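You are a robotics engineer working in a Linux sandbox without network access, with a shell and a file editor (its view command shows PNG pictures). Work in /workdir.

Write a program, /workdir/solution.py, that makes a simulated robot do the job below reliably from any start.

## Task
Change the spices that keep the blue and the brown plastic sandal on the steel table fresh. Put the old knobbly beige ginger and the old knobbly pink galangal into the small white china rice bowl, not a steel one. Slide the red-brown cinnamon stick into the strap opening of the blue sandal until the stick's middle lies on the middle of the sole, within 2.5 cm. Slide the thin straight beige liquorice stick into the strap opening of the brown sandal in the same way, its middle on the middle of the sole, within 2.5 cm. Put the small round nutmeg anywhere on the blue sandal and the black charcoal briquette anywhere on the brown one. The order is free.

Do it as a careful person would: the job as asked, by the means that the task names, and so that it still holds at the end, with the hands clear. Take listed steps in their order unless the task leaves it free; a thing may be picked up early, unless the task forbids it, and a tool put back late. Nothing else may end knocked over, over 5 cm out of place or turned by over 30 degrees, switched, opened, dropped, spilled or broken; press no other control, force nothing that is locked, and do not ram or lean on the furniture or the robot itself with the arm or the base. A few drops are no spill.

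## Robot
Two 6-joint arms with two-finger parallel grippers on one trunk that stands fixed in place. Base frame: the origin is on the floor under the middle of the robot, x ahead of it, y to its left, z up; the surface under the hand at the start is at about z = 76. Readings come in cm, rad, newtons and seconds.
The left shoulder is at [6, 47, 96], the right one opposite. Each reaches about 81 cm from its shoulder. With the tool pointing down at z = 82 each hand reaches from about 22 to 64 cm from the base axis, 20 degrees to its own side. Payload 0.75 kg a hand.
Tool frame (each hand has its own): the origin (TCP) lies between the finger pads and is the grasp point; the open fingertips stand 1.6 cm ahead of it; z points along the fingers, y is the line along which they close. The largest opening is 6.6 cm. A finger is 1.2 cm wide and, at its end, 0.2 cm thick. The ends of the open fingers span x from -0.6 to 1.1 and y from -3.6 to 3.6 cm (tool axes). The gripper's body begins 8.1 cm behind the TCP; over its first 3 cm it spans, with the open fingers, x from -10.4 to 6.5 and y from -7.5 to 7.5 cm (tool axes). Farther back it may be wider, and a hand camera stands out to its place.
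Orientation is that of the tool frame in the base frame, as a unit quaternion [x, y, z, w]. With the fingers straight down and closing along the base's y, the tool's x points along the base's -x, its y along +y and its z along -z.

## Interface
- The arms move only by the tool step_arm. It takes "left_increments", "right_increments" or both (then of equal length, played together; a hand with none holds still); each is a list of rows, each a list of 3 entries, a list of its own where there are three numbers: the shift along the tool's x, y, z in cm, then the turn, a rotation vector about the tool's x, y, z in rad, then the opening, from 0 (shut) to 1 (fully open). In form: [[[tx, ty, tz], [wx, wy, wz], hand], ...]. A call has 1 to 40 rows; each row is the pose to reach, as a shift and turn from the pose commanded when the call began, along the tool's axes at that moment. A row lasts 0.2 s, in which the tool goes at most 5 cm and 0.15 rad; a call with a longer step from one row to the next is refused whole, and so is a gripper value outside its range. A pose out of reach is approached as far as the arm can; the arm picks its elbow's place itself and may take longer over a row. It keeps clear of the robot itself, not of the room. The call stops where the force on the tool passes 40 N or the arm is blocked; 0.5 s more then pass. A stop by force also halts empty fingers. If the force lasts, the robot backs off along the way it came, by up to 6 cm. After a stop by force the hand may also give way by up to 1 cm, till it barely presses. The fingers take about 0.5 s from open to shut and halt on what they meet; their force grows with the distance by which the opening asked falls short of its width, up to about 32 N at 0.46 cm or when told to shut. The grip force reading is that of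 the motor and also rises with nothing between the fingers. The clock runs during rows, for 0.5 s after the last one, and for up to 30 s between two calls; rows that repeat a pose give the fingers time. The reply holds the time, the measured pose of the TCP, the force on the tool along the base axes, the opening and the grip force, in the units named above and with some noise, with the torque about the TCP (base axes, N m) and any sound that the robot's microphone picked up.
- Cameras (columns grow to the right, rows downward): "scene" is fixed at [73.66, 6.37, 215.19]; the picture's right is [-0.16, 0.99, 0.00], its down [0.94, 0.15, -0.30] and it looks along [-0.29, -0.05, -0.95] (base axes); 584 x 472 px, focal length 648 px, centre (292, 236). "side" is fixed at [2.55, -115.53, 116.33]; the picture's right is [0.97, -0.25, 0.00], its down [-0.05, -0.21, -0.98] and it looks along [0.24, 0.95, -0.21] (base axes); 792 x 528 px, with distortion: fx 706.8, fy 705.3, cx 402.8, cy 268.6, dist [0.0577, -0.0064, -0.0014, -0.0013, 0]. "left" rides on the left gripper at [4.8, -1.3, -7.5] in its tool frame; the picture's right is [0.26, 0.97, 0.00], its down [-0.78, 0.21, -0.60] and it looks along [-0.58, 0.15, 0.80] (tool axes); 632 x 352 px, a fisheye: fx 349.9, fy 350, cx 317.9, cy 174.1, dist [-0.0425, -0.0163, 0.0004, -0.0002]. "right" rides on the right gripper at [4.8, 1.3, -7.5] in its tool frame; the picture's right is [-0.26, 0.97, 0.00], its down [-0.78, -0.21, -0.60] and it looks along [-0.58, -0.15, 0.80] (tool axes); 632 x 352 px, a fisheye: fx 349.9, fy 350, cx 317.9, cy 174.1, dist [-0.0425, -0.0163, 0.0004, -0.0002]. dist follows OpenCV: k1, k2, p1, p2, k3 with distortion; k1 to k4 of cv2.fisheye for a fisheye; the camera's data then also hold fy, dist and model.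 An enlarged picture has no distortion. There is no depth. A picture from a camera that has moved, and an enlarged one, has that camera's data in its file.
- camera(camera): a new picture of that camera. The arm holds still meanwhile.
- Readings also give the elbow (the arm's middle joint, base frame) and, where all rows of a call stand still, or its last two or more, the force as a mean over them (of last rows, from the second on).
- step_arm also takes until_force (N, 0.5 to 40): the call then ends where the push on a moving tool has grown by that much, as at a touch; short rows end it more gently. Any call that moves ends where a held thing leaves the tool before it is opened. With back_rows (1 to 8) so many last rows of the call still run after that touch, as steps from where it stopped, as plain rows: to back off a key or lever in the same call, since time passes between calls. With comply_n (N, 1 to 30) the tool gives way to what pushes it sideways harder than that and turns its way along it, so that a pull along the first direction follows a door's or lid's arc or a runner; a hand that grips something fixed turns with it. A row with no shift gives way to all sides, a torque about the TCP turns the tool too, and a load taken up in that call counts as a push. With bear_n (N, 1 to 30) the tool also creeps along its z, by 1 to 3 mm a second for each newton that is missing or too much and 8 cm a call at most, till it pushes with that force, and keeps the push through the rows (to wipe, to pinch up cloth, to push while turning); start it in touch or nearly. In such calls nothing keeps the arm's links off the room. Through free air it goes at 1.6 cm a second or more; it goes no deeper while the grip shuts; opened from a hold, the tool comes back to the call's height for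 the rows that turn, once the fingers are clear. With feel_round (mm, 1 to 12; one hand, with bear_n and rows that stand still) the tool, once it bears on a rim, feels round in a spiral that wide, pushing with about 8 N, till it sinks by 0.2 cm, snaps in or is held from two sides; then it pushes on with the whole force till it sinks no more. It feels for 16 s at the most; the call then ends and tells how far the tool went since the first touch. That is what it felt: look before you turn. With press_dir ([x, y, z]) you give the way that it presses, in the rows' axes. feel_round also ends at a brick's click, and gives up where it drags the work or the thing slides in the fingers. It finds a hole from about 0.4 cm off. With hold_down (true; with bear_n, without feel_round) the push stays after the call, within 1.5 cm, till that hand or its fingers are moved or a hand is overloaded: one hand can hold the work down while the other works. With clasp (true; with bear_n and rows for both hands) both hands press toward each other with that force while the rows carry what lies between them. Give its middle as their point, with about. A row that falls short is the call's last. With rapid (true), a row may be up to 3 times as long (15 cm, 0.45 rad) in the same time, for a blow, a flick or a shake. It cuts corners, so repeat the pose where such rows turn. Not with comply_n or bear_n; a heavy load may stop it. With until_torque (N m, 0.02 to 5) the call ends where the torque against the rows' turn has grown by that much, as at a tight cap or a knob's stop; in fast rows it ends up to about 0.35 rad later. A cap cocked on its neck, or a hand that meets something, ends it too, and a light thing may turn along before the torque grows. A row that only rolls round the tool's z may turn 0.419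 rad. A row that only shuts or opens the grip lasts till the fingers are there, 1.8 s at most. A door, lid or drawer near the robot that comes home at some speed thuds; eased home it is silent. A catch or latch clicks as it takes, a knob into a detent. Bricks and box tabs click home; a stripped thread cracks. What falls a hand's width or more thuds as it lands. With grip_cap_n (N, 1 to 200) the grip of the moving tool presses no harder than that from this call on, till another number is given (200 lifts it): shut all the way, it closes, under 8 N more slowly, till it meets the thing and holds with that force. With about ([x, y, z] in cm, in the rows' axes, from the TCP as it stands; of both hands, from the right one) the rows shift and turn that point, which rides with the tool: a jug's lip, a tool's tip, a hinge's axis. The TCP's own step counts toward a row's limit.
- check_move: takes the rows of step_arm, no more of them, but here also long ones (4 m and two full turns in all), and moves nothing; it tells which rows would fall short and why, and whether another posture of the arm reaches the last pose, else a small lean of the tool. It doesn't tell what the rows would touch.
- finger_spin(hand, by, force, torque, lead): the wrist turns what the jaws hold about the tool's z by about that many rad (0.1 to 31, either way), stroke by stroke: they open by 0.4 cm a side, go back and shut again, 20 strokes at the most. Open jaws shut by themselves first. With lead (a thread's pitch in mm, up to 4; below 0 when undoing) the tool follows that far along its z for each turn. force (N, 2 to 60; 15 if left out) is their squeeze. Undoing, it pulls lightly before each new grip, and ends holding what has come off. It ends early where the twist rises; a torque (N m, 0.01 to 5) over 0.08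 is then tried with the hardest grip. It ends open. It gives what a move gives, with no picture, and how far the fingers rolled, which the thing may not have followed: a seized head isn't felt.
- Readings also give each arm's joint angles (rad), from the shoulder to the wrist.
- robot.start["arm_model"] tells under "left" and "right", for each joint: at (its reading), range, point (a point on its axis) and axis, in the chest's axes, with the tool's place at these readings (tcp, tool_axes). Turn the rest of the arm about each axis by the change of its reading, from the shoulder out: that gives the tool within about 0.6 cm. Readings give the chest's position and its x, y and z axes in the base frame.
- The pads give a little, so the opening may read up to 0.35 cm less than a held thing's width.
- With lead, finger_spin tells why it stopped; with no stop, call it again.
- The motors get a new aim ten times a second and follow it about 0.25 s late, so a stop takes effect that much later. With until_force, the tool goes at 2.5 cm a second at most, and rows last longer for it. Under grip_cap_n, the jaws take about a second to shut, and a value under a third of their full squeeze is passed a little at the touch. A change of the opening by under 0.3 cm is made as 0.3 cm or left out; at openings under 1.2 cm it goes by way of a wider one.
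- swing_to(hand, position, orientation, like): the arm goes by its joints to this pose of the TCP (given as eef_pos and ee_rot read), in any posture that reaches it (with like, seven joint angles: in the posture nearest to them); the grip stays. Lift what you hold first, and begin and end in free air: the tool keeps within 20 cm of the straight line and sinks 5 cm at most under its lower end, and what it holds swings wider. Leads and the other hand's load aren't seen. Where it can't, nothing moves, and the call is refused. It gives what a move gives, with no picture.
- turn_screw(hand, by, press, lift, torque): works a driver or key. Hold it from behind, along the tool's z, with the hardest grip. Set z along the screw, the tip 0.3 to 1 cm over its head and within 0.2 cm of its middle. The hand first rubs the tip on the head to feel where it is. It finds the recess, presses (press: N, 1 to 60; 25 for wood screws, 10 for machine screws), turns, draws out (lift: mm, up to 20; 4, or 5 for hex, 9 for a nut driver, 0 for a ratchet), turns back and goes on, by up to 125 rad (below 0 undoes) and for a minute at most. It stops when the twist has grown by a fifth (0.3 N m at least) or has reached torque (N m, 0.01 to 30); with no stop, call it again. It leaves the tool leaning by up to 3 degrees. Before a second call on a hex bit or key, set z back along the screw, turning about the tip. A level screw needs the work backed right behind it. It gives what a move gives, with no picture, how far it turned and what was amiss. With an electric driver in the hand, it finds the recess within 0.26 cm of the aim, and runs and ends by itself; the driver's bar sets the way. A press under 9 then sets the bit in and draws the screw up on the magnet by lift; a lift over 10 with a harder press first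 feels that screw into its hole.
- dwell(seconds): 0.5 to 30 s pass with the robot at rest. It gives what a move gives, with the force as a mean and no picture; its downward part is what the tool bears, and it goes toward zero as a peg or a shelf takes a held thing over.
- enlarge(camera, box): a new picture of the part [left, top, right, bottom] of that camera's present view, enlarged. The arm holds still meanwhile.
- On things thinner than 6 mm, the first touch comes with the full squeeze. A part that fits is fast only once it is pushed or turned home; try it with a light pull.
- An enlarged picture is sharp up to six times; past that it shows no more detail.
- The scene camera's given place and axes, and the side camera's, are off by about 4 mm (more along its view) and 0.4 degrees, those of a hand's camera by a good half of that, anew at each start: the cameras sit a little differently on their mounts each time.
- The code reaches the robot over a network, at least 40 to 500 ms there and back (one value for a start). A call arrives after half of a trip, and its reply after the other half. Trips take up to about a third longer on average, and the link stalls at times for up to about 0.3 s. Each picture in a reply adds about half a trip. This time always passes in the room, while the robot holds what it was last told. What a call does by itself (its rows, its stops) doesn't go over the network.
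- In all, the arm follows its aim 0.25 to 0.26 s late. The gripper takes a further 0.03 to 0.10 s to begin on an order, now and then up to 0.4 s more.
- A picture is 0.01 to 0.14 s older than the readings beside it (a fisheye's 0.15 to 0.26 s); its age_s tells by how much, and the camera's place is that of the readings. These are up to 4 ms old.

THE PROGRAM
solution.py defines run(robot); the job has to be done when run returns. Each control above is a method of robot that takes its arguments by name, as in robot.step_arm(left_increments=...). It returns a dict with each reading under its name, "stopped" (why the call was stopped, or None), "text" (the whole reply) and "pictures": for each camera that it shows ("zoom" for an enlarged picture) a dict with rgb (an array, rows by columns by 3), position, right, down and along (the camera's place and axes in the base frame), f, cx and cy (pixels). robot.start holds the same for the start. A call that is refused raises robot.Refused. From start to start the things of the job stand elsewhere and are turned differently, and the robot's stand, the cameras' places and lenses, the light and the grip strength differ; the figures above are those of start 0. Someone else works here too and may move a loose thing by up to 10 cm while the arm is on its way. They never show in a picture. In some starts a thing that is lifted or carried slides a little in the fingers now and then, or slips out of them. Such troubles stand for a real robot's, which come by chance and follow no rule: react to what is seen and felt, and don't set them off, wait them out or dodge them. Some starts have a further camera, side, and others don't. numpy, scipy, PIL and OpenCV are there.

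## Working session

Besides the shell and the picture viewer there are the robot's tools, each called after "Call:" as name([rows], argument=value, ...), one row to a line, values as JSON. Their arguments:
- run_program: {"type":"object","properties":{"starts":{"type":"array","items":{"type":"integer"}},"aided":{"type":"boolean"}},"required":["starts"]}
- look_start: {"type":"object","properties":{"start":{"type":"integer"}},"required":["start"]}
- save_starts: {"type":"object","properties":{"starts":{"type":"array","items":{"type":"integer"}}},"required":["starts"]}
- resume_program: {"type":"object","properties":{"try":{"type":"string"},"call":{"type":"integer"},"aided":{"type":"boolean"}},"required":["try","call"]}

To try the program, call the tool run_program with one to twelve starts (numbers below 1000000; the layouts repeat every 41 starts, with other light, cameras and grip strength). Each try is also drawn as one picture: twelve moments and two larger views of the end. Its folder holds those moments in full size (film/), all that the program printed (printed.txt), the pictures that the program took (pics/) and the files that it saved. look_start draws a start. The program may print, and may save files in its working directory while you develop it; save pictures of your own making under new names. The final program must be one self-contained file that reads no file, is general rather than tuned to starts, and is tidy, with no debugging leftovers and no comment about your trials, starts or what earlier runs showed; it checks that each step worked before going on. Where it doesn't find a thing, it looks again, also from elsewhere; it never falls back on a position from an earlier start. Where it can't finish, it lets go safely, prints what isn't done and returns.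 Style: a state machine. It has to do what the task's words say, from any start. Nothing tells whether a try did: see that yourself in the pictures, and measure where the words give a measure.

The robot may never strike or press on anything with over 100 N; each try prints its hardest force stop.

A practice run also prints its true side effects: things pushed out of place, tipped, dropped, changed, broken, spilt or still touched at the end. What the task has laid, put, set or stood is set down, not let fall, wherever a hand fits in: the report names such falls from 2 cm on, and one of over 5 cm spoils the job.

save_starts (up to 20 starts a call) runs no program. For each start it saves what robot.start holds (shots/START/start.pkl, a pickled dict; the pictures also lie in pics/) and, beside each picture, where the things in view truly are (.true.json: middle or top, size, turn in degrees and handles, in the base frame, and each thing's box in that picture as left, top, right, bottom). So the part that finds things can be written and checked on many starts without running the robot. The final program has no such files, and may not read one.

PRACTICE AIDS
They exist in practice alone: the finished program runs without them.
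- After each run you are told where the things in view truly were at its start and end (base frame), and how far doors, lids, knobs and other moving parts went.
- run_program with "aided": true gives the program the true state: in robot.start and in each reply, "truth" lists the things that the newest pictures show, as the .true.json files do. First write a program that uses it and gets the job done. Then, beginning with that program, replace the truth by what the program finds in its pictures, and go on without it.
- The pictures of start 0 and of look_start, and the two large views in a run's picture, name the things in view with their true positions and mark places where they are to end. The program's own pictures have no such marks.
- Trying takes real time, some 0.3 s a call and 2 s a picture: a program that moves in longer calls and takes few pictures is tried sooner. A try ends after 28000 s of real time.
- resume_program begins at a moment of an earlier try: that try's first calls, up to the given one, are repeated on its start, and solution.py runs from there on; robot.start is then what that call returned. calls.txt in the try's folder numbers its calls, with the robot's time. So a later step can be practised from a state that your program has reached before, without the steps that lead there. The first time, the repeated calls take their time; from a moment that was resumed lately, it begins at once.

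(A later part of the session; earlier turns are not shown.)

```bash
cd /workdir; cat src/p7_job.py
```

```text
# ------------------------------------------------------------------------------------------------
# The state machine
# ------------------------------------------------------------------------------------------------

class State(enum.Enum):
    START = enum.auto()
    SURVEY = enum.auto()
    CALIBRATE = enum.auto()
    SEARCH = enum.auto()
    CHOOSE = enum.auto()
    MAKE_REACHABLE = enum.auto()
    APPROACH = enum.auto()
    AIM = enum.auto()
    SHOVE = enum.auto()
    GRASP = enum.auto()
    CARRY = enum.auto()
    CHECK_GOAL = enum.auto()
    RELOCATE = enum.auto()
    PLACE = enum.auto()
    CONFIRM = enum.auto()
    PUT_BACK = enum.auto()
    LET_GO = enum.auto()
    WITHDRAW = enum.auto()
    FINISHED = enum.auto()


def in_place(thing, things, tolerance):
    """Whether a thing lies where the task wants it; a stick may be off by the tolerance."""
    goal = things.get(GOAL[thing.name])
    if goal is None:
        return False
    if thing.name in ROOTS:
        return in_bowl(thing, goal)
    if thing.name in STICKS:
        return norm(thing.xy - goal.xy) < tolerance and is_threaded(thing, goal)
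    return sole_gap(goal, thing.x, thing.y) < -0.8


class Job:
    """Each state is a method of the same name that does its step, checks it and names the next state."""

    TRIES, DOUBTS, LOOKS, MISHAPS = 8, 4, 8, 30
    TOLERANCE, AIMED_AT = 2.5, 1.7  # for the sticks: the task's, and that with a margin for the cameras
    HARD = 15.0  # the cost of a carry from which its sandal is rather drawn nearer, and later pushed back
    BEFORE = {"liquorice": ("galangal",), "brown sandal": ("galangal", "liquorice"),
              "charcoal": ("galangal", "liquorice", "brown sandal"),
              "cinnamon": ("ginger",), "blue sandal": ("ginger", "cinnamon"),
              "nutmeg": ("ginger", "cinnamon", "blue sandal")}

    def __init__(self, robot):
        self.hands = {name: Hand(robot, name) for name in ("left", "right")}
        self.eyes = Eyes(robot, self.hands)
        self.things, self.last_known, self.homes = {}, {}, {}
        self.tries, self.doubts, self.failed_grasps, self.stuck = Counter(), Counter(), defaultdict(list), set()
        self.sought, self.looks, self.mishaps, self.calibrated, self.relocations = [], [], 0, False, 0
        self.machines = self.plan = self.name = self.hand = None

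    def run(self):
        state = State.START
        while state is not State.FINISHED:
            try:
                state = getattr(self, state.name.lower())()
            except Interrupted as reason:
                print(f"{state.name.lower()} interrupted: {reason}")
                state = self.after_mishap(state, reason)
        undone = self.undone(self.TOLERANCE)
        print("not done: " + ", ".join(undone) if undone else "all six things are in place")

    def after_mishap(self, state, reason):
        self.mishaps += 1
        if self.mishaps > self.MISHAPS and state in (State.LET_GO, State.WITHDRAW):
            return State.FINISHED
        if state in (State.APPROACH, State.GRASP):
            self.note_failed_grasp()
        if self.hand.load is not None and state is not State.PUT_BACK and not reason.is_slip:
            return State.PUT_BACK
        return State.LET_GO

    # What the states share

    @property
    def thing(self):
        return self.things[self.name]

    def undone(self, tolerance):
        """The sandals that are yet to be pushed back, and the things that are not in place."""
        sandals = [n for n in self.homes if n not in self.things or abs(self.way_home(n)) > 1.6 * tolerance]
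        return sandals + [n for n in GOAL if n not in self.things
                          or not in_place(self.things[n], self.things, tolerance)]

    def way_home(self, name):
        """How far toward its toe a sandal would have to slide to lie where it lay before it was drawn nearer."""
        return self.things[name].to_local(self.homes[name])[0] if name in self.homes else 0.0

    def missing(self):
        return [n for n in Eyes.ORDER if n not in self.things]

    def map_machines(self):
        self.machines = Space(self.eyes.wheel[0] - TABLE_EDGE_FROM_WHEEL)
        self.machines.add_machine(PRESS, self.eyes.wheel)
        self.machines.add_machine(SHAVER, self.eyes.wheel + SHAVER_FROM_WHEEL)
        self.machines.add_machine({"boxes": [PLATFORM]}, (0, 0))

    def space(self, hand, without=None, parked=True, things=None):
        """The free space of a hand, without the thing it is to carry; the other one is parked or stays as it is."""
        space, things = copy.deepcopy(self.machines), things or self.things
        other, = (h for h in self.hands.values() if h is not hand)
        space.add_arm(other.arm, self.park_angles(other) if parked else other.q)
        for name, thing in things.items():
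            if (name != without or name in SANDALS) and not in_bowl(thing, things.get("bowl")):
                space.add_thing(thing)
        return space

    def planner(self, name, hands=None, things=None):
        hands, things = hands or self.hands.values(), things or self.things
        return Planner([h.arm for h in hands], {h.name: self.space(h, name, things=things) for h in hands}, things,
                       self.failed_grasps[name])

    def plan_shove(self, sandal, way):
        later = [self.planner(sandal.name, things=shoved(self.things, sandal, share * way)) for share in (0.5, 1)]
        return self.planner(sandal.name).shove(sandal, way, later)

    def adopt(self, plan):
        """Goes on with a plan; without one, the chosen thing waits till something else has changed."""
        if plan is None:
            self.stuck.add(self.name)
            return State.CHOOSE
        self.plan, self.hand, self.relocations = plan, self.hands[plan.arm.name], 0
        self.tries[self.name] += 1
        return State.APPROACH

    def note_failed_grasp(self):
        if self.plan:
            _, rots = self.plan.grasp.route(self.thing)
            self.failed_grasps[self.name].append((self.hand.name, self.thing.xy, rots[0]))

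    @staticmethod
    def park_angles(hand):
        side = -hand.arm.sign
        return hand.arm.solve(np.array([24, 43 * side, 103.0]), turn(2, side * np.radians(60)) @ FINGERS_DOWN)[0]

    def travel(self, hand, goal, space):
        """Moves through free space, the slower the less room there is.  Tells whether there was a way."""
        opening = hand.opening if hand.load is None else hand.width
        path = Wayfinder(space, hand.arm, opening, hand.load).find(hand.q, goal)
        if path is not None:
            room = ndimage.minimum_filter1d(space.clearance(hand.arm, path, opening, hand.load), 9)
            hand.follow(path, np.clip(0.7 + 0.7 * room, 0.8, 3.5 if hand.load is None else 2.2))
        return path is not None

    def travel_to_best(self, hand, poses, merits, space):
        """Goes to the best of some poses to which there is a way, and gives its number or None."""
        merits = merits - 0.002 * merits.max(initial=0) * norm((poses - hand.q) * JOINT_SWEEP)
        return next((i for i in np.argsort(-merits)[:5] if self.travel(hand, poses[i], space)), None)

    def free_poses(self, hand, space):
        """Joint angles, drawn at random, that hold the hand in free air over the table."""
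        (low, high), height = table_area(self.eyes.wheel), travel_height(hand.load)
        x, y, z, yaw, pitch = np.random.default_rng(2).uniform(
            (low[0] - 6 if hand.load is None else low[0] + EDGE_MARGIN, low[1], height, -np.pi, -0.5),
            (*high, height + (14 if hand.load is None else 2), np.pi, 0.5), (12000, 5)).T
        q, ok = hand.arm.solve(np.column_stack([x, y, z]), turn(2, yaw) @ turn(1, pitch) @ FINGERS_DOWN)
        q = q[ok & (hand.arm.strain(q) < 0.2)]
        return q[space.clearance(hand.arm, q, FULL_OPENING, hand.load) > 3][:500]

    def park(self, hand, parked=True):
        goal = self.park_angles(hand)
        if hand.miss(goal) > 3 and not self.travel(hand, goal, self.space(hand, None, parked)):
            hand.retrace(0)
        hand.trail = [hand.reading]

    def holds(self):
        return 0.45 * self.thing.shape.width < self.hand.width < self.plan.grasp.opening - 0.15

    def descend(self, points, rots, press):
        """Follows a route from its hover to its first pose and presses on by so many cm."""
        hand = self.hand
        close = points[0] + 0.6 * (points[1] - points[0]) / norm(points[1] - points[0])
        path = hand.line(np.vstack([close, points[1:]]), rots)[::-1]
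        hand.follow(path, 0.9)
        hand.settle(path[-1])
        hand.touch_down(points[0], rots[0], press)

    def others(self):
        return {name: thing for name, thing in self.things.items() if name != self.name}

    def has_changed(self, scene, things, matches):
        """Whether a thing has left its place; one that only a hand's camera had shown has then to be found anew."""
        gone = self.eyes.changes(scene, things, matches)
        self.things.update({name: replace(things[name], sure=False) for name in gone if things[name].faint})
        return bool(gone)

    def replan_place(self, limit=np.inf):
        """Finds a place at the goal for the grasp that the hand has.  Tells whether there is one."""
        planner = self.planner(self.name, [self.hand])
        for wide in (False, True):
            places = places_for(self.thing, self.things, wide)
            cost, place = planner.best_place(self.hand.arm, self.thing, self.plan.grasp, places, limit)
            if cost < limit:
                limit, self.plan = cost, replace(self.plan, place=place, is_stop=False)
        return np.isfinite(limit)

    # The states

    def start(self):
        """Finds the machines and takes both hands out of the scene camera's view."""
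        if not self.eyes.find_machines():
            print("the machines on the table are not to be seen, so the arms stay where they are")
            return State.FINISHED
        self.map_machines()
        for hand in self.hands.values():
            self.hand = hand
            hand.align()
            self.park(hand, parked=False)
        self.eyes.find_machines()
        self.map_machines()
        return State.SURVEY

    def survey(self):
        """Finds all things with the scene camera."""
        self.last_known.update(self.things)
        self.things = self.eyes.survey(self.things, lenient=len(self.looks) >= self.LOOKS)
        if not self.calibrated:
            return State.CALIBRATE
        if self.missing() != self.sought:
            self.sought, self.looks = self.missing(), []
        return State.SEARCH if self.sought and len(self.looks) < self.LOOKS else State.CHOOSE

    def calibrate(self):
        """Shows the things to each hand's camera from two sides, to learn where that hand truly is."""
        self.calibrated = True
        marks = np.vstack([np.zeros((0, 3))] + [landmarks(thing) for thing in self.things.values()])
        for hand in self.hands.values():
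            self.hand, space = hand, self.space(hand)
            poses = self.free_poses(hand, space)
            shown = self.eyes.would_show(hand, poses, marks, self.machines)
            worth, fresh = np.ones(len(marks)), np.ones(len(poses))
            for _ in range(2):
                best = self.travel_to_best(hand, poses, fresh * (shown @ worth), space)
                if best is not None:
                    self.eyes.observe(hand, self.things, (4.5, 1.5))
                    worth *= 1 - 0.6 * shown[best]
                    fresh *= np.clip(norm(poses[:, 3:] - poses[best, 3:]), 0.2, 1)
            self.park(hand)
        return State.SURVEY

    def search(self):
        """Looks for missing things with a hand's camera, first where they were or where the scene camera is blind."""
        missing, spots = self.missing(), grid(*table_area(self.eyes.wheel), 2.5)
        spots = np.column_stack([spots, np.full(len(spots), SOLE + 1)])
        hints = [known[n] for known in (self.last_known, self.eyes.guesses) for n in missing if n in known]
        if set(missing) & set(ROOTS) - set(self.last_known):
            hints += [self.things[s] for s in SANDALS if s in self.things]
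        worth = 1.2 - self.machines.sight_is_free(spots, self.eyes.scene_position)
        worth += 0.5 * self.eyes.scene().burnt_out(spots)
        worth *= self.machines.distance(spots) > 0
        worth *= 1 + sum(10 * np.exp(-norm(spots[:, :2] - hint.xy) ** 2 / 200) for hint in hints)
        worth *= np.prod([1 - 0.8 * shown for shown, _ in self.looks], 0)
        options = []
        for hand in self.hands.values():
            space = self.space(hand)
            poses = self.free_poses(hand, space)
            shown = self.eyes.would_show(hand, poses, spots, self.machines)
            fresh = np.prod([ramp(norm(hand.arm.pose(poses)[0] - was), 0, 15) for _, was in self.looks], 0)
            options.append((hand, space, poses, shown, fresh * (shown @ worth)))
        self.hand, space, poses, shown, merits = max(options, key=lambda option: option[-1].max(initial=0))
        best = self.travel_to_best(self.hand, poses, merits, space)
        if best is None or not shown[best].any():
            self.looks.append((np.zeros(len(spots)), self.hand.pose[0]))
        else:
            view, _ = self.eyes.observe(self.hand, self.things)
            self.looks.append((shown[best] * ~view.burnt_out(spots), self.hand.pose[0]))
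            self.things.update(self.eyes.seek(view, missing, self.things, spots[shown[best] > 0, :2]))
        return State.WITHDRAW

    def choose(self):
        """Plans the next carry, or the push that takes a sandal back to its place."""
        waiting = [n for n in self.undone(self.AIMED_AT) if n in self.things and GOAL.get(n, n) in self.things
                   and self.tries[n] < self.TRIES and n not in self.stuck]
        ready = [n for n in waiting if not set(self.BEFORE.get(n, ())) & set(waiting)]
        if not ready or self.mishaps > self.MISHAPS:
            return State.FINISHED
        self.name = ready[0]
        if self.name in SANDALS:
            return self.adopt(self.plan_shove(self.thing, self.way_home(self.name)))
        self.plan = self.planner(self.name).plan(self.thing)
        return self.adopt(self.plan) if self.plan and self.plan.cost < self.HARD else State.MAKE_REACHABLE

    def make_reachable(self):
        """Plans to draw a sandal toward the robot, if that makes a hard carry from it or to it much easier."""
        for sandal in (self.things[n] for n in SANDALS if n in self.things and self.name in self.BEFORE[n]
                       and self.tries[n] < self.TRIES // 2):
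            for way in self.way_home(sandal.name) - np.sign(sandal.axis[0]) * np.array([9.5, 7.0, 4.5]):
                shove = abs(way) > 3 and self.plan_shove(sandal, way)
                after = shoved(self.things, sandal, way)
                eased = shove and self.planner(self.name, things=after).plan(after[self.name])
                if eased and (self.plan is None or eased.cost < self.plan.cost - 4):
                    self.name = sandal.name
                    return self.adopt(shove)
        return self.adopt(self.plan)

    def approach(self):
        """Takes the open hand to where it hovers before the grasp."""
        hand = self.hand
        hover = hand.line(*self.plan.grasp.route(self.thing))[-1]
        hand.opening = self.plan.grasp.opening
        if not self.travel(hand, hover, self.space(hand, self.name)):
            self.note_failed_grasp()
            return State.WITHDRAW
        hand.settle(hover, 0.4)
        return State.AIM

    def aim(self):
        """Finds the thing with the hand's camera and makes sure that nothing has moved meanwhile.

        In doubt the table is surveyed again; where survey after survey bears the thing out, that is trusted."""
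        view, matches = self.eyes.observe(self.hand, self.things)
        match = matches[self.name] = near(view, self.thing, self.things.values(), 2.0, pull=0.025)
        unseen = not match.found and self.name not in SANDALS  # of a sandal, only one end shows from so close
        wary = self.doubts[self.name] < self.DOUBTS
        if wary and (self.has_changed(self.eyes.scene(), self.things, matches) or unseen):
            if unseen and not match.refutes:
                self.note_failed_grasp()
            self.doubts[self.name] += 1
            self.tries[self.name] -= 1
            return State.WITHDRAW
        self.doubts[self.name] = 0
        if match.found:
            self.things[self.name] = match.thing
        return State.SHOVE if self.name in SANDALS else State.GRASP

    def shove(self):
        """Slides a sandal along its length by pushing on the edge of its strap."""
        hand, sandal, way = self.hand, self.thing, self.plan.way
        points, rots = self.plan.grasp.route(sandal)
        self.homes.setdefault(self.name, sandal.xy)
        self.descend(points, rots, 0.0)
        end = points[0] + (way + np.sign(way) * self.plan.grasp.gap) * sandal.axis
        hand.follow(hand.line([points[0], end], rots), 0.5, touching=True)
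        self.things = shoved(self.things, sandal, way)
        hand.follow(hand.line(*self.plan.grasp.route(self.thing)))
        self.stuck.clear()
        return State.WITHDRAW

    def grasp(self):
        """Goes down round the thing, shuts the fingers and lifts it."""
        hand, thing = self.hand, self.thing
        points, rots = self.plan.grasp.route(thing)
        self.descend(points, rots, 0.75 if self.name in STICKS else 0.0)
        hand.shut(thing.shape.squeeze)
        if not self.holds():
            self.note_failed_grasp()
            hand.open(self.plan.grasp.opening)
            hand.follow(hand.line(points, rots))
            self.things[self.name] = replace(thing, sure=False)
            return State.WITHDRAW
        hand.load, self.plan.picked_at = self.plan.grasp.load(thing), len(hand.trail) - 1
        if self.plan.is_nudge:
            hand.follow(hand.line([points[0], points[0] + 0.8 * UP], rots))
            return State.PLACE
        hand.follow(hand.line(points, rots), 0.8)
        return State.CARRY if self.holds() else State.LET_GO

    def carry(self):
        """Takes the thing to where the hand hovers before setting it down."""
        hand = self.hand
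        hover = hand.line(*self.plan.place.route(self.thing, self.plan.grasp))[-1]
        if not self.travel(hand, hover, self.space(hand, self.name)):
            self.note_failed_grasp()
            return State.PUT_BACK
        hand.settle(hover, 0.4)
        return State.CHECK_GOAL if self.holds() else State.LET_GO

    def check_goal(self):
        """Makes sure that nothing has moved meanwhile, and fits the place to the goal as the hand sees it."""
        others, goal = self.others(), self.things[GOAL[self.name]]
        (view, matches), scene = self.eyes.observe(self.hand, others), self.eyes.scene()
        if not self.relocations and (self.has_changed(scene, others, matches) or not (
                self.plan.is_stop or stands_still([view, scene], goal, others.values()))):
            return State.RELOCATE
        match = near(view, goal, others.values(), 1.5, 0.15, pull=0.06)
        if match.quality > 0.55 and not self.plan.is_stop:
            self.plan.place, self.things[goal.name] = self.plan.place.moved(goal, match.thing), match.thing
        return State.PLACE

    def relocate(self):
        """Holds the thing aside, surveys the table again and finds a new place for it."""
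        hand, space = self.hand, self.space(self.hand, self.name)
        self.relocations += 1
        spots = grid(self.plan.place.pos[:2] - 12, self.plan.place.pos[:2] + 12, 4)
        poses = self.free_poses(hand, space)
        hidden = self.eyes.would_hide(hand, poses, np.column_stack([spots, np.full(len(spots), SOLE)]))
        self.travel_to_best(hand, poses, 1 - hidden.mean(1), space)
        self.last_known.update(self.things)
        self.things = {**self.eyes.survey(self.things, held=self.name), self.name: self.thing}
        if GOAL[self.name] not in self.things:
            return State.PUT_BACK
        if not self.replan_place():
            planner = self.planner(self.name, [hand])
            cost, stop = planner.best_place(hand.arm, self.thing, self.plan.grasp, planner.stops(self.thing))
            if not np.isfinite(cost):
                return State.PUT_BACK
            self.plan = replace(self.plan, place=stop, is_stop=True)
        return State.CARRY

    def place(self):
        """Sets the thing down, or slides it in, lets go and leaves."""
        hand, thing, place = self.hand, self.thing, self.plan.place
        points, rots = place.route(thing, self.plan.grasp)
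        steps = 2 if self.plan.is_nudge else len(points)
        self.descend(points[:steps], rots[:steps], 0.0 if self.name in ROOTS and not self.plan.is_stop else 0.75)
        hand.open(max(release_opening(thing), hand.width + 1.2))
        hand.load = None
        self.things[self.name] = place.expected(thing, self.others().values())
        hand.follow(hand.line(points, rots), 0.8)
        return State.CONFIRM

    def confirm(self):
        """Looks with the hand's camera whether the thing lies where it was set down."""
        match = near(self.eyes.from_hand(self.hand), self.thing, self.things.values(), 2.5, np.pi / 2)
        if match.is_clear:
            self.things[self.name] = match.thing
        self.stuck.clear()
        return State.WITHDRAW

    def put_back(self):
        """Takes the thing back, the way it came, to where it was picked up."""
        self.hand.retrace(self.plan.picked_at)
        return State.LET_GO

    def let_go(self):
        """Opens the hand after a step that failed; what it held has to be found anew."""
        hand = self.hand
        if hand.load is not None:
            x, y, _ = hand.pose[0]
            self.things[self.name], hand.load = replace(self.thing, x=x, y=y, sure=False), None
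        hand.open(max(hand.width + 1.5, 3.0) if hand.opening == 0 else hand.opening)
        return State.WITHDRAW

    def withdraw(self):
        """Takes the hand out of the scene camera's view."""
        self.park(self.hand)
        self.hand.align()
        return State.SURVEY


def run(robot):
    Job(robot).run()
```

```bash
cd /workdir; cat src/p1_core.py src/p4_hand.py
```

```text
"""Change the spices on the blue and the brown sandal.

The program is a state machine (class Job).  It surveys the table with the scene camera, chooses
a thing that is not yet where it belongs, plans a grasp and a way that keep clear of the two
machines, aims with the hand's camera, carries the thing, sets it down and surveys again, until
the pictures show that all six things are in place.  Lengths are in cm, angles in rad.
"""
import contextlib
import copy
import enum
import itertools
from collections import Counter, defaultdict
from dataclasses import dataclass, replace

import cv2
import numpy as np
from scipy import ndimage
from scipy.optimize import least_squares
from scipy.spatial.transform import Rotation

# ------------------------------------------------------------------------------------------------
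# The things of the job and their shapes
# ------------------------------------------------------------------------------------------------

TABLE = 76.0
SOLE = TABLE + 1.8
BOWL_RIM = TABLE + 5.6
BOWL_WALL = np.array([(0, 0.5), (2.3, 0.6), (3.7, 1.7), (4.7, 3.5), (5.15, 5.5)])  # radius, height
HALF_SOLE = np.array([(-12.7, 2.1), (-12.2, 3.05), (-11.0, 3.55), (0, 4.5), (3, 4.7), (7, 4.5),
                      (10, 4.2), (11.5, 3.3), (12.45, 1.8), (12.8, 0.3)])  # along, half width
STRAP_FROM, STRAP_TO, STRAP_HEIGHT = 1.1, 7.1, 4.2

ROOTS = ("galangal", "ginger")
STICKS = ("liquorice", "cinnamon")
SANDALS = ("blue sandal", "brown sandal")
LIGHT = ROOTS + ("liquorice", "nutmeg", "bowl")  # these can be lost in glare
GOAL = {"galangal": "bowl", "ginger": "bowl", "liquorice": "brown sandal", "cinnamon": "blue sandal",
        "nutmeg": "blue sandal", "charcoal": "brown sandal"}


@dataclass(frozen=True)
class Shape:
    """Size of a thing that is carried, and how the fingers treat it."""
    length: float
    width: float
    height: float
    openings: tuple
    squeeze: float


SHAPES = {"ginger": Shape(7.1, 2.2, 2.1, (5.8, 5.0), 14),
          "galangal": Shape(6.1, 2.3, 2.3, (5.4, 4.4), 14),
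          "cinnamon": Shape(8.0, 1.4, 1.0, (4.2, 3.0), 11),
          "liquorice": Shape(7.1, 1.0, 0.9, (4.0, 2.8), 11),
          "nutmeg": Shape(2.6, 2.0, 1.9, (4.8, 3.8), 11),
          "charcoal": Shape(4.0, 3.5, 9.0, (6.6, 5.8), 16)}
FALLEN_CHARCOAL = Shape(9.0, 4.0, 3.5, (6.6, 6.0), 16)


@dataclass(frozen=True)
class Thing:
    """Where a thing lies: its middle, its heading and the height of what it rests on.

    A thing that is only expected there, and was not seen there yet, is not `sure`.  One that a hand's camera found
    where the scene camera does not make it out is `faint`."""
    name: str
    x: float
    y: float
    yaw: float = 0.0
    floor: float = TABLE
    fallen: bool = False
    sure: bool = True
    faint: bool = False

    @property
    def shape(self):
        return FALLEN_CHARCOAL if self.fallen else SHAPES[self.name]

    @property
    def upright(self):
        return self.name == "charcoal" and not self.fallen

    @property
    def xy(self):
        return np.array([self.x, self.y])

    @property
    def centre(self):
        return np.array([self.x, self.y, self.floor + self.shape.height / 2])

    @property
    def axis(self):
        return np.array([np.cos(self.yaw), np.sin(self.yaw), 0.0])

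    def to_local(self, xy):
        """Along and across this thing, from its middle."""
        return (np.asarray(xy)[..., :2] - self.xy) @ turn(2, self.yaw)[:2, :2]

    def to_world(self, along, across=0.0):
        return self.xy + turn(2, self.yaw)[:2, :2] @ (along, across)

    def balls(self):
        """Spheres (x, y, z, radius) about the middle that fill the thing."""
        s = self.shape
        if self.upright:
            return np.array([(0, 0, z, 2.0) for z in np.linspace(-2.6, 2.6, 4)])
        radius = s.width / 2
        reach = s.length / 2 - radius
        return np.array([(x, 0, 0, radius) for x in np.linspace(-reach, reach, 5)])


# ------------------------------------------------------------------------------------------------
# Geometry and the arms
# ------------------------------------------------------------------------------------------------

UP = np.array([0.0, 0.0, 1.0])
FINGERS_DOWN = np.diag([-1.0, 1.0, -1.0])
FULL_OPENING = 6.6
FINGER_TIP, FINGER_MIDDLE = 1.6, 0.25  # the tips' z and the pads' x in the tool frame
JOINTS = [0, 1, 3, 4, 5, 6]


def turn(axis, angle):
    """Rotation matrices about x, y or z for an angle or an array of them."""
    angle = np.asarray(angle, float)
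    i, j = (axis + 1) % 3, (axis + 2) % 3
    out = np.zeros(angle.shape + (3, 3))
    out[..., axis, axis] = 1
    out[..., i, i] = out[..., j, j] = np.cos(angle)
    out[..., j, i] = np.sin(angle)
    out[..., i, j] = -np.sin(angle)
    return out


def apply(rot, vec):
    return (rot @ np.asarray(vec, float)[..., None])[..., 0]


def rotvec(rot):
    return Rotation.from_matrix(rot).as_rotvec()


def norm(vec):
    return np.linalg.norm(vec, axis=-1)


def wrap(angle, period=2 * np.pi):
    return (angle + period / 2) % period - period / 2


def combinations(*choices):
    """One array for each list of choices; together they run through all combinations."""
    return np.array(list(itertools.product(*choices)), float).T


def finger_balls():
    """Spheres of one finger, with y counted from its pad; the first six are its tip."""
    levels = [(1.35, 0.6, 0.25), (0.55, 0.9, 0.35), (-0.6, 1.35, 0.55), (-2.0, 1.85, 0.8),
              (-3.5, 2.4, 1.1), (-5.0, 3.0, 1.4), (-6.8, 2.4, 1.6)]
    return np.array([(FINGER_MIDDLE * (z > -3) + side * (half - r), r, z, r)
                     for z, half, r in levels for side in (-1, 1)])


class Arm:
    """Kinematics of one arm and the spheres that stand for it in collision checks."""

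    FINGER = finger_balls()
    TIPS = 12
    LINKS = [(0.0, 4.0), (0.12, 3.7), (0.24, 3.7), (0.36, 3.6), (0.5, 3.0), (0.66, 3.0), (0.82, 3.2),
             (1.0, 4.2)]  # from the wrist to the elbow: share of the way, radius

    def __init__(self, name, start):
        model = start["arm_model"][name]
        points = np.array(model["point"])[JOINTS] + start["chest position"]
        axes = np.array(model["axis"])[JOINTS]
        self.name = name
        self.sign = np.sign(axes[0, 2])
        self.shoulder = points[1]
        self.upper, self.fore = norm(points[2] - points[1]), norm(points[4] - points[2])
        self.hand = norm(np.array(model["tcp"]) + start["chest position"] - points[4])
        self.kink = np.arccos((points[2, 2] - points[1, 2]) / self.upper) - model["at"][1]
        if (points[2] - points[1])[:2] @ (points[4] - points[1])[:2] < 0:
            self.kink = -self.kink - 2 * model["at"][1]
        self.low, self.high = np.array(model["range"])[JOINTS].T + np.array([[0.03], [-0.03]])
        self.low[2], self.low[4] = self.kink + 0.3, 0.25  # neither stretched nor a straight wrist
        body = [(x, y, -8.7, 2.0) for x in (-1.6, 1.6) for y in np.linspace(-6, 6, 6)]
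        body += [(5.5, 1.4 * self.sign, -8.4, 1.4), (0, 0, -11.5, 3.2), (0, 0, -15.3, 3.7),
                 (-5, 0, -12, 2.1), (-8.6, 0.7, -11.3, 2.7), (-8.6, -0.7, -11.3, 2.7)]
        self.body = np.array(body)

    def frames(self, q):
        """TCP, tool axes, elbow and wrist for joint angles (..., 6)."""
        q = np.asarray(q, float)
        waist = turn(2, self.sign * q[..., 0])
        elbow = self.shoulder + self.upper * (waist @ turn(1, q[..., 1] + self.kink))[..., 2]
        rot = waist @ turn(1, q[..., 1] + q[..., 2])
        wrist = elbow + self.fore * rot[..., 2]
        rot = rot @ turn(2, self.sign * q[..., 3]) @ turn(1, q[..., 4]) @ turn(2, self.sign * q[..., 5])
        return wrist + self.hand * rot[..., 2], rot, elbow, wrist

    def pose(self, q):
        return self.frames(q)[:2]

    def solve(self, pos, rot):
        """Joint angles for tool poses, elbow up, and whether they lie in the working range."""
        w = pos - self.hand * rot[..., 2] - self.shoulder
        out = np.hypot(w[..., 0], w[..., 1])
        cosine = (out ** 2 + w[..., 2] ** 2 - self.upper ** 2 - self.fore ** 2) / (2 * self.upper * self.fore)
        bend = np.arccos(np.clip(cosine, -1, 1))
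        lean = np.arctan2(out, w[..., 2]) - np.arctan2(self.fore * np.sin(bend),
                                                       self.upper + self.fore * np.cos(bend))
        waist = np.arctan2(w[..., 1], w[..., 0])
        m = np.swapaxes(turn(2, waist) @ turn(1, lean + bend), -1, -2) @ rot
        q = np.stack([self.sign * waist, lean - self.kink, bend + self.kink,
                      self.sign * np.arctan2(m[..., 1, 2], m[..., 0, 2]),
                      np.arccos(np.clip(m[..., 2, 2], -1, 1)),
                      self.sign * np.arctan2(m[..., 2, 1], -m[..., 2, 0])], -1)
        return q, np.all((q >= self.low) & (q <= self.high), -1)

    def strain(self, q):
        """A cost that grows near a straight wrist and the joints' stops, and steeply near full stretch."""
        room = np.minimum(q - self.low, self.high - q)
        stretch = 350 * np.maximum(self.low[2] + 0.26 - q[..., 2], 0) ** 2
        return stretch + np.maximum(0, 1 - room / (0.2, 0.12, 0.38, 0.6, 0.4, 0.35)) ** 2 @ (1, 1, 4, 1, 1, 1)

    def balls(self, q, opening, load=None):
        """Centres (n, k, 3) and radii: finger tips, load, rest of the hand, arm."""
        pos, rot, elbow, wrist = self.frames(q)
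        fingers = np.repeat(self.FINGER, 2, 0)
        sides = np.resize([1.0, -1.0], len(fingers))
        parts = [fingers[:self.TIPS], np.zeros((0, 4)) if load is None else load, fingers[self.TIPS:], self.body]
        balls = np.concatenate(parts)
        side = np.concatenate([sides[:self.TIPS], np.zeros(len(parts[1])), sides[self.TIPS:],
                               np.zeros(len(self.body))])
        local = np.repeat(balls[None, :, :3], len(pos), 0)
        moved = side != 0
        local[:, moved, 1] = side[moved] * (balls[moved, 1] + np.reshape(opening, (-1, 1)) / 2)
        share, radius = np.array(self.LINKS).T
        fore = wrist[:, None] + share[:, None] * (elbow - wrist)[:, None]
        upper = elbow[:, None] + np.array([[0.2], [0.4]]) * (self.shoulder - elbow)[:, None]
        centres = np.concatenate([pos[:, None] + local @ np.swapaxes(rot, 1, 2), fore, upper], 1)
        return centres, np.concatenate([balls[:, 3], radius, (4.0, 4.0)])

    def self_clearance(self, q):
        """Distance of the hand's camera mount from the forearm."""
        pos, rot, elbow, wrist = self.frames(q)
        mount = pos + apply(rot, self.body[-1, :3] * (1, 0, 1)) - wrist
        line = (elbow - wrist) / self.fore
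        along = np.clip((mount * line).sum(-1), 0, self.fore)
        return norm(mount - along[..., None] * line) - 6.5


# ------------------------------------------------------------------------------------------------
# Moving a hand
# ------------------------------------------------------------------------------------------------

class Interrupted(Exception):
    """A move did not end as planned: something was in the way, or the load left the fingers."""

    @property
    def is_slip(self):
        return "left the tool" in str(self)


class Hand:
    """Moves one arm along joint paths.

    The joints are soft and have friction, so each is commanded beyond its aim by a lead, which is
    learnt from the readings for either direction.  `arm` and `offset` correct the readings by what
    the hand's camera has shown; commands go by the uncorrected arm."""

    LEAD = np.radians([[-0.15, -2.6, -0.88, -0.2, -0.3, -0.22], [0.15, -0.24, 0.05, 0.2, 0.15, 0.22]])
    STRETCHED = 0.85  # the elbow's reading below which the arm is nearly straight

    def __init__(self, robot, name):
        self.robot, self.name = robot, name
        self.nominal = Arm(name, robot.start)
        self.correct(np.zeros(6), np.zeros(3))
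        self.read(robot.start)
        self.command, self.learnt = self.reading, np.zeros((2, 6))
        self.opening, self.load = FULL_OPENING, None
        self.trail = [self.reading]

    def corrected_arm(self, offset, shift):
        arm = copy.copy(self.nominal)
        arm.shoulder, arm.low, arm.high = arm.shoulder + shift, arm.low + offset, arm.high + offset
        return arm

    def correct(self, offset, shift):
        self.offset, self.arm = offset, self.corrected_arm(offset, shift)

    def read(self, reply):
        self.reading = np.array(reply[f"{self.name}_joint angles"])[JOINTS]
        self.width = reply[f"{self.name}_gripper_width"]

    @property
    def q(self):
        return self.reading + self.offset

    @property
    def pose(self):
        return self.arm.pose(self.q)

    def leads(self, reading):
        """The leads at which each joint begins to turn backward and forward; the shoulder's grow with its load."""
        pos, _, elbow, wrist = self.nominal.frames(reading)
        lever = norm((0.25 * elbow + 0.55 * wrist + 0.2 * pos - self.nominal.shoulder)[:2])
        return np.sort(self.LEAD * (1, 0.12 + lever / 45.5, 1, 1, 1, 1) + self.learnt, axis=0)

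    def send(self, commands, **options):
        """Plays one row for each set of commanded joint angles."""
        origin, axes = self.nominal.pose(self.command)
        pos, rot = self.nominal.pose(commands)
        rows = [[shift.tolist(), twist.tolist(), float(self.opening / FULL_OPENING)]
                for shift, twist in zip((pos - origin) @ axes, rotvec(axes.T @ rot))]
        try:
            reply = self.robot.step_arm(**{f"{self.name}_increments": rows}, **options)
        except self.robot.Refused as refusal:
            raise Interrupted(f"move refused: {refusal}") from refusal
        self.read(reply)
        self.command = self.reading if reply["stopped"] else commands[-1]
        if reply["stopped"]:
            raise Interrupted(reply["stopped"])

    def align(self):
        """Sends the arm to where it already is, so that its commanded pose is known exactly."""
        command = self.reading + self.leads(self.reading).mean(0)
        pos, rot = self.nominal.pose(command)
        try:
            self.read(self.robot.swing_to(hand=self.name, position=pos.tolist(), like=np.insert(command, 2, 0).tolist(),
                                          orientation=Rotation.from_matrix(rot).as_quat().tolist()))
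            self.command = command
        except self.robot.Refused as refusal:
            print(f"the {self.name} arm keeps its commanded pose: {refusal}")

    def follow(self, path, pace=0.7, touching=False):
        """Goes through the joint angles of `path`; pace, one value or one for each, is in cm a row."""
        corners = np.vstack([self.reading, np.atleast_2d(path) - self.offset])
        lines = [joint_line(a, b, 0.25)[1:] for a, b in zip(corners, corners[1:])]
        aims = np.vstack(lines)
        paces = np.repeat(np.broadcast_to(pace, len(lines)), [len(line) for line in lines])
        stalls = 0
        while True:
            try:
                self.play(aims, paces)
                break
            except Interrupted as reason:
                reached = np.argmin(norm((aims - self.reading) * JOINT_SWEEP))
                self.trail.extend(aims[:reached])
                aims, paces = aims[reached:], np.maximum(paces[reached:], 1.3)
                stalls = stalls + 1 if reached < 2 else 0
                if stalls > 3 or not self.is_friction(reason):
                    raise
        self.trail.extend(aims)
        if not touching:
            moved = aims[-1] - np.vstack([corners[0], aims])[-5:][0]
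            share = np.where([moved < 0, moved > 0], 0.7, 0.25) * (np.abs(moved) > 0.003)
            self.learnt = np.clip(self.learnt + share * (aims[-1] - self.reading), -0.015, 0.015)

    def retrace(self, index):
        """Goes back along the hand's own trail to one of its entries."""
        way, self.trail = self.trail[index:], self.trail[:index + 1]
        self.follow(np.array(way[::-1]) + self.offset, 1.2)
        del self.trail[index + 1:]

    def is_friction(self, reason):
        """Near full stretch the joints' friction alone can read as a force that stops the arm."""
        return "force" in str(reason) and self.reading[2] < self.STRETCHED

    def play(self, aims, paces):
        """Adds the leads to the aims and sends them as evenly paced rows."""
        commands, before = [self.command], self.reading
        lead = np.clip(self.command - before, *self.leads(before))
        for aim in aims:
            lead, before = np.clip(lead + 12 * (aim - before), *self.leads(aim)), aim
            commands.append(aim + lead)
        commands = np.array(commands)
        clock = np.append(0, np.cumsum(self.lengths(commands) / paces + 1e-6))
        ticks = np.append(np.linspace(0, clock[-1], int(clock[-1]) + 2)[1:], clock[-1])
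        rows = np.column_stack([np.interp(ticks, clock, column) for column in commands.T])
        for part in np.array_split(rows, (len(rows) + 39) // 40):
            self.send(part)

    def lengths(self, q):
        """The length of each step of a joint path: the tool's shift, or its turn at 32 cm a rad."""
        pos, rot = self.nominal.pose(q)
        turned = norm(rotvec(np.swapaxes(rot[:-1], 1, 2) @ rot[1:]))
        return np.max([norm(np.diff(pos, axis=0)), 32 * turned, 25 * np.abs(np.diff(q, axis=0)).max(1)], 0)

    def miss(self, q):
        """How far the finger tips are from where these joint angles would put them."""
        (pos, rot), (aim_pos, aim_rot) = self.pose, self.arm.pose(q)
        return norm(pos - aim_pos) + 4 * norm(rotvec(rot.T @ aim_rot))

    def settle(self, q, tolerance=0.25):
        for _ in range(3):
            if self.miss(q) > tolerance:
                self.follow(q)
        if self.miss(q) > tolerance + 1.0:
            raise Interrupted("the hand does not get to its aim")

    def line(self, points, rots):
        """Joint angles for straight moves of the tool through these poses."""
        path = [self.arm.solve(points[0], rots[0])[0][None]]
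        for a, b, first, last in zip(points, points[1:], rots, rots[1:]):
            shares = np.linspace(0, 1, int(norm(b - a) / 0.7) + 2)[1:, None]
            turns = Rotation.from_rotvec(shares * rotvec(first.T @ last)).as_matrix()
            path.append(self.arm.solve(a + shares * (b - a), first @ turns)[0])
        return np.vstack(path)

    def touch_down(self, pos, rot, beyond):
        """Sinks to a pose and up to `beyond` cm further in small steps; at a touch it stops and eases off."""
        for count, height in enumerate(np.arange(0.25, -beyond - 0.01, -0.25)):
            sunk = self.sink(pos + height * UP, rot)
            short = self.pose[0][2] - pos[2] - height
            if short > 0.4 or (count and sunk < 0.1 and short > 0.12):
                self.follow(self.arm.solve(self.pose[0] + 0.08 * UP, self.pose[1])[0], touching=True)
                break

    def sink(self, pos, rot):
        """Makes a small step down, again if a joint that turned back has lifted the hand, and tells how far it sank."""
        for _ in range(3):
            before = self.pose[0][2]
            self.follow(self.arm.solve(pos, rot)[0], 0.5, touching=True)
            if self.pose[0][2] < max(before + 0.05, pos[2] + 0.12):
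                break
        return before - self.pose[0][2]

    def grip(self, opening, rows, **options):
        self.opening = min(opening, FULL_OPENING)
        try:
            self.send(np.tile(self.command, (rows, 1)), **options)
        except Interrupted as reason:
            if "force" not in str(reason):
                raise
            self.send(np.tile(self.command, (rows, 1)), **options)

    def open(self, opening):
        self.grip(opening, 2)

    def shut(self, force):
        """Shuts the fingers; the shoulder must not pull upward meanwhile, or they would ride up on a round thing."""
        slack = self.reading[1] + self.leads(self.reading)[:, 1].mean()
        if self.command[1] < slack:
            with contextlib.suppress(Interrupted):
                self.send(np.array([[self.command[0], slack, *self.command[2:]]]))
        self.grip(0.0, 4, grip_cap_n=force)
```

```bash
cd /workdir; cat src/p2_space.py
```

```text
# ------------------------------------------------------------------------------------------------
# Free space
# ------------------------------------------------------------------------------------------------

WHEEL_HEIGHT, WHEEL_RADIUS = TABLE + 28.5, 17.0

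# Parts of the machines, in x and y from the wheel's middle or the shaver's spindle, z above the table.
# Boxes: two corners.  Rods: two ends and a radius.  Discs: middle, axis, radius, half thickness.
PRESS = {"boxes": [((-15, 1.7, 0), (9.5, 23.7, 1.7)), ((-5.2, 4.2, 0), (5.2, 21.4, 36)),
                   ((-26.5, 8.2, 23.5), (30, 17.2, 27.3)), ((-16, 8.5, 0), (-5, 17, 11.5))],
         "rods": [((0, 0, 11.5), (0, -6.1, 11.5), 1.4), ((-5, 5, 14), (-18, 8.7, 24), 0.6),
                  ((-5, 20.5, 14), (-18, 16.7, 24), 0.6)],
         "discs": [((0, 0, 28.5), 1, 18.0, 1.1)]}
SHAVER = {"boxes": [((-12, -10.8, 0), (12, 10.8, 1.7)), ((-1.5, -13, 37), (9, 8, 44)),
                    ((-11, -70, 0), (25, -20, 32))],
          "rods": [((0, 0, 30), (0, 0, 48), 1.3), ((-3, 0, 47), (3, 0, 47), 3.0),
                   ((6.5, 9.3, 0), (6.5, 9.3, 17), 1.7), ((6.5, 9.3, 17), (6.5, 6.5, 24), 1.7),
                   ((6.5, 6.5, 24), (6.5, 6.5, 42), 1.9), ((6.5, -8, 0), (6.5, -8, 42), 3.0),
                   ((0, -13, 29), (0, -22, 29), 2.0)],
          "discs": [((-1.5, 0, 7), 2, 8.8, 2.0), ((-1.5, 0, 3.5), 2, 7.3, 1.5), ((0, 0, 19.1), 2, 5.7, 3.6),
                    ((0, 0, 30.5), 2, 4.2, 1.0), ((0, -13.4, 40), 1, 13.0, 1.3)]}
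PLATFORM = ((-30, -62, -10), (18, 62, 7.5))
SHAVER_FROM_WHEEL, TABLE_EDGE_FROM_WHEEL = np.array([-3.0, -59.3]), 35.0


def outside(*gaps):
    """Signed distance from a shape whose extent along each of its axes is passed by these gaps."""
    widest = gaps[0]
    for gap in gaps[1:]:
        widest = np.maximum(widest, gap)
    return np.sqrt(sum(np.maximum(gap, 0) ** 2 for gap in gaps)) + np.minimum(widest, 0)


def segment_distance(coords, a, b):
    a, line = np.asarray(a, float), np.subtract(b, a)
    share = np.clip(sum((c - s) * d for c, s, d in zip(coords, a, line)) / max(line @ line, 1e-9), 0, 1)
    return np.sqrt(sum((c - s - share * d) ** 2 for c, s, d in zip(coords, a, line)))


def sandal_frame(sandal, x, y):
    c, s = np.cos(sandal.yaw), np.sin(sandal.yaw)
    return c * (x - sandal.x) + s * (y - sandal.y), c * (y - sandal.y) - s * (x - sandal.x)


def sole_gap(sandal, x, y):
    """How far a point lies outside the sole's outline; below zero on the sole."""
    along, across = sandal_frame(sandal, x, y)
    return np.maximum(np.abs(along) - 12.75, np.abs(across) - np.interp(along, *HALF_SOLE[:-2].T))


class Space:
    """A grid of the distance to the nearest obstacle; table and soles are reckoned apart."""

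    ORIGIN, SIZE, STEP, RANGE = np.array([4.0, -82.0, TABLE - 1]), (84, 160, 62), 0.7, 8.0

    def __init__(self, table_edge):
        self.grid = np.full([int(s / self.STEP) for s in self.SIZE], self.RANGE, np.float32)
        self.table_edge, self.sandals = table_edge, []

    def stamp(self, low, high, distance, margin=0.0):
        first = np.maximum(((np.asarray(low) - self.RANGE - self.ORIGIN) / self.STEP).astype(int), 0)
        last = np.minimum(((np.asarray(high) + self.RANGE - self.ORIGIN) / self.STEP).astype(int) + 1,
                          self.grid.shape)
        if np.all(last > first):
            coords = np.ix_(*[(o + self.STEP * np.arange(a, b)).astype(np.float32)
                              for o, a, b in zip(self.ORIGIN, first, last)])
            part = self.grid[tuple(slice(a, b) for a, b in zip(first, last))]
            np.minimum(part, distance(*coords) - margin, out=part, casting="unsafe")

    def add_box(self, low, high, margin):
        self.stamp(low, high, lambda *c: outside(*[np.maximum(a - v, v - b) for v, a, b in zip(c, low, high)]),
                   margin)

    def add_rod(self, a, b, radius, margin=0.0):
        self.stamp(np.minimum(a, b) - radius, np.maximum(a, b) + radius,
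                   lambda *c: segment_distance(c, a, b) - radius, margin)

    def add_disc(self, centre, axis, radius, half, margin):
        def distance(*coords):
            offs = [v - c for v, c in zip(coords, centre)]
            along = offs.pop(axis)
            return outside(np.hypot(*offs) - radius, np.abs(along) - half)
        extent = np.where(np.arange(3) == axis, half, radius)
        self.stamp(centre - extent, centre + extent, distance, margin)

    def add_machine(self, parts, xy, margin=0.6):
        base = np.array([xy[0], xy[1], TABLE])
        for low, high in parts.get("boxes", ()):
            self.add_box(base + low, base + high, margin)
        for a, b, radius in parts.get("rods", ()):
            self.add_rod(base + a, base + b, radius, margin)
        for centre, axis, radius, half in parts.get("discs", ()):
            self.add_disc(base + centre, axis, radius, half, margin)

    def add_thing(self, thing):
        base = np.array([thing.x, thing.y, TABLE])
        if thing.name in SANDALS:
            def strap(x, y, z):
                along, across = sandal_frame(thing, x, y)
                arch = outside(np.abs(across) - 2.3, z - (SOLE + STRAP_HEIGHT - 2.5)) - 2.5
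                return outside(arch, np.maximum(STRAP_FROM - along, along - STRAP_TO))
            self.stamp(base - (9, 9, 0), base + (9, 9, 6), strap, 0.1)
            self.sandals.append(thing)
        elif thing.name == "bowl":
            def wall(x, y, z):
                coords = np.hypot(x - thing.x, y - thing.y), z - TABLE
                return np.min([segment_distance(coords, a, b) for a, b in zip(BOWL_WALL, BOWL_WALL[1:])], 0)
            self.stamp(base - (5.4, 5.4, 0), base + (5.4, 5.4, 5.6), wall, 0.25)
        elif thing.upright:
            self.add_disc(thing.centre, 2, 2.0, 4.5, 0.5)
        else:
            balls = thing.balls()
            reach = balls[-1, 0] * thing.axis
            self.add_rod(thing.centre - reach, thing.centre + reach, balls[0, 3], 0.1)

    def add_arm(self, arm, q):
        centres, radii = arm.balls(q[None], FULL_OPENING)
        for centre, radius in zip(centres[0], radii):
            if radius > 1:
                self.add_rod(centre, centre, radius, 2.0)
        self.add_rod(arm.shoulder, arm.frames(q)[2], 4.0, 2.0)

    def distance(self, points):
        index = np.moveaxis((points - self.ORIGIN) / self.STEP, -1, 0)
        return ndimage.map_coordinates(self.grid, index, order=1, mode="nearest")

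    def sight_is_free(self, points, eyes):
        """Whether nothing stands between these points and eyes, leaving out the points' first 3 cm."""
        rays = eyes - points
        length = norm(rays)[..., None]
        return np.all([self.distance(points + rays * np.minimum(way / length, 1)) > 0
                       for way in np.arange(3, 50, 2.5)], 0)

    def sole_distance(self, points):
        x, y, z = np.moveaxis(points, -1, 0)
        return np.min([outside(sole_gap(s, x, y), z - SOLE) for s in self.sandals]
                      + [np.full(x.shape, self.RANGE)], 0)

    def clearance(self, arm, q, opening, load=None, floor=None):
        """The least room round the arm; finger tips and load may touch what is no higher than floor."""
        points, radii = arm.balls(np.atleast_2d(q), opening, load)
        table, soles = points[..., 2] - TABLE, self.sole_distance(points)
        if floor is not None:
            low = arm.TIPS + (0 if load is None else len(load))
            table[:, :low] = self.RANGE
            if floor > TABLE + 1:
                soles[:, :low] = self.RANGE
        room = (np.minimum(self.distance(points), np.minimum(table, soles)) - radii).min(1)
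        return np.minimum(room, 3 * arm.self_clearance(np.atleast_2d(q)))


# ------------------------------------------------------------------------------------------------
# Ways through free space
# ------------------------------------------------------------------------------------------------

JOINT_SWEEP = np.array([55, 55, 40, 20, 20, 11])  # about how far the hand goes for 1 rad of each joint
EDGE_MARGIN = 7.0


def travel_height(load):
    """The TCP's height on its way, empty or with a load given by its spheres in the tool frame."""
    return TABLE + (16 if load is None else 8.5 + (load[:, 2] + load[:, 3]).max())


def joint_line(a, b, step=1.2):
    return np.linspace(a, b, int(norm((b - a) * JOINT_SWEEP) / step) + 2)


class Wayfinder:
    """Finds a way in joint space: up, across and down if that is free, else by two random trees.

    A load is kept low and well over the table, so that it stays within reach should it slip."""

    def __init__(self, space, arm, opening, load=None):
        self.arm, self.loaded = arm, load is not None
        self.room = lambda q: space.clearance(arm, q, opening, load)
        self.height = travel_height(load)
        self.front = space.table_edge + EDGE_MARGIN if self.loaded else -np.inf
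        self.rng = np.random.default_rng(0)

    def rise(self, q):
        """Joint angles that take the hand from q toward the travel height, as far as it is free."""
        pos, rot = self.arm.pose(q)
        best, best_gain = q[None], 0.0
        inward = (self.arm.shoulder - pos) * (1, 1, 0) / norm((self.arm.shoulder - pos)[:2])
        for way in (UP, UP - rot[:, 2], UP + inward, -rot[:, 2], 0.5 * UP + inward, UP - inward):
            points = pos + np.arange(13)[:, None] * way / norm(way)
            qs, ok = self.arm.solve(points, rot)
            room = self.room(qs)
            ok &= (room >= np.minimum(room[0] - 0.1, 2.5)) & (points[:, 2] <= self.height + 1)
            ok &= points[:, 0] >= min(pos[0], self.front) - 0.3
            ok[1:] &= np.abs(np.diff(qs, axis=0)).max(1) < 0.3
            ok[0] = True
            count = len(ok) if ok.all() else int(np.argmin(ok))
            gain = points[count - 1, 2] - pos[2] + 2 * (min(room[count - 1], 3) - min(room[0], 3))
            gain += 4 * (self.arm.strain(qs[0]) - self.arm.strain(qs[:count]).mean())
            if gain > best_gain + 0.5:
                best, best_gain = np.vstack([q, qs[1:count]]), gain
        return best

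    def find(self, start, goal):
        """Joint angles from start to goal in small steps, or None."""
        out, back = self.rise(start), self.rise(goal)
        for margin, leeway, rounds in ((3.0, 1.0, 150), (1.8, 3.0, 300), (0.7, 4.0, 400), (0.7, 12.0, 400)):
            middle = self.connect(out[-1], back[-1], margin, leeway, rounds)
            if middle is not None:
                corners = np.vstack([out[:-1], middle, back[-2::-1]]) if len(back) > 1 \
                    else np.vstack([out[:-1], middle])
                return np.vstack([start] + [joint_line(a, b, 0.5)[1:] for a, b in zip(corners, corners[1:])])
        return None

    def connect(self, start, goal, margin, leeway, rounds):
        """Corners of a way that keeps a margin from all obstacles and within a leeway of the travel height."""
        ends = np.array([start, goal])
        end_room = self.room(ends) - 0.15
        end_x, _, end_z = self.arm.pose(ends)[0].T
        lowest = min(end_z.min(), self.height) - min(leeway, 5)
        highest = max(end_z.max(), self.height) + 2 * leeway if self.loaded else np.inf

        def free(a, b):
            """The part of the line from a toward b that is free."""
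            qs = joint_line(a, b)
            x, _, z = self.arm.pose(qs)[0].T
            away = np.maximum(norm((qs[:, None] - ends) * JOINT_SWEEP) - 2, 0)
            ok = self.room(qs) >= np.minimum(margin, (end_room + 0.1 * away).min(1))
            ok &= (z >= lowest) & (z <= highest)
            ok &= x >= np.minimum(self.front, (end_x + 0.25 * away).min(1)) - leeway + 0.5
            return qs if ok.all() else qs[:max(int(np.argmin(ok)) - 1, 0)]

        def joined(a, b):
            part = free(a, b)
            return len(part) > 0 and np.allclose(part[-1], b)

        if joined(start, goal):
            return ends
        trees = [([start], [0]), ([goal], [0])]
        for count, aim in enumerate(self.aims(ends, leeway)[:rounds]):
            for second, (nodes, parents) in enumerate(trees[::1 if count % 2 else -1]):
                near = int(np.argmin(norm((np.array(nodes) - aim) * JOINT_SWEEP)))
                part = free(nodes[near], aim)
                if len(part) < 2:
                    break
                nodes.append(part[-1])
                parents.append(near)
                if second and np.allclose(part[-1], aim):
                    return self.shorten(self.branch(*trees[0])[::-1] + self.branch(*trees[1])[1:], joined)
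                aim = part[-1]
        return None

    def aims(self, ends, leeway):
        """Joint angles, drawn at random, toward which the trees grow."""
        low = np.maximum(ends.min(0) - (0.3, 0.7, 0.2, 0.6, 0.5, 1.0), self.arm.low)
        high = np.minimum(ends.max(0) + (0.3, 0.1, 0.8, 0.6, 0.5, 1.0), self.arm.high)
        low[2], high[2] = max(low[2], 0.9), max(high[2], 1.4)
        q = self.rng.uniform(low, high, (3000, 6))
        if not self.loaded:
            return q
        pos, rot = self.arm.pose(q)
        pos[:, 2] = self.height + leeway * self.rng.uniform(-0.3, 1.5, len(q))
        q, ok = self.arm.solve(pos, rot)
        return q[ok & (pos[:, 0] > self.front - leeway)]

    @staticmethod
    def branch(nodes, parents):
        index = [len(nodes) - 1]
        while index[-1]:
            index.append(parents[index[-1]])
        return [nodes[i] for i in index]

    def shorten(self, corners, joined):
        path = np.vstack([corners[0]] + [joint_line(a, b, 4.0)[1:] for a, b in zip(corners, corners[1:])])
        for _ in range(60):
            i, j = np.sort(self.rng.integers(len(path), size=2))
            if j > i + 1 and joined(path[i], path[j]):
                path = np.vstack([path[:i], joint_line(path[i], path[j], 4.0), path[j + 1:]])
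        return path
```

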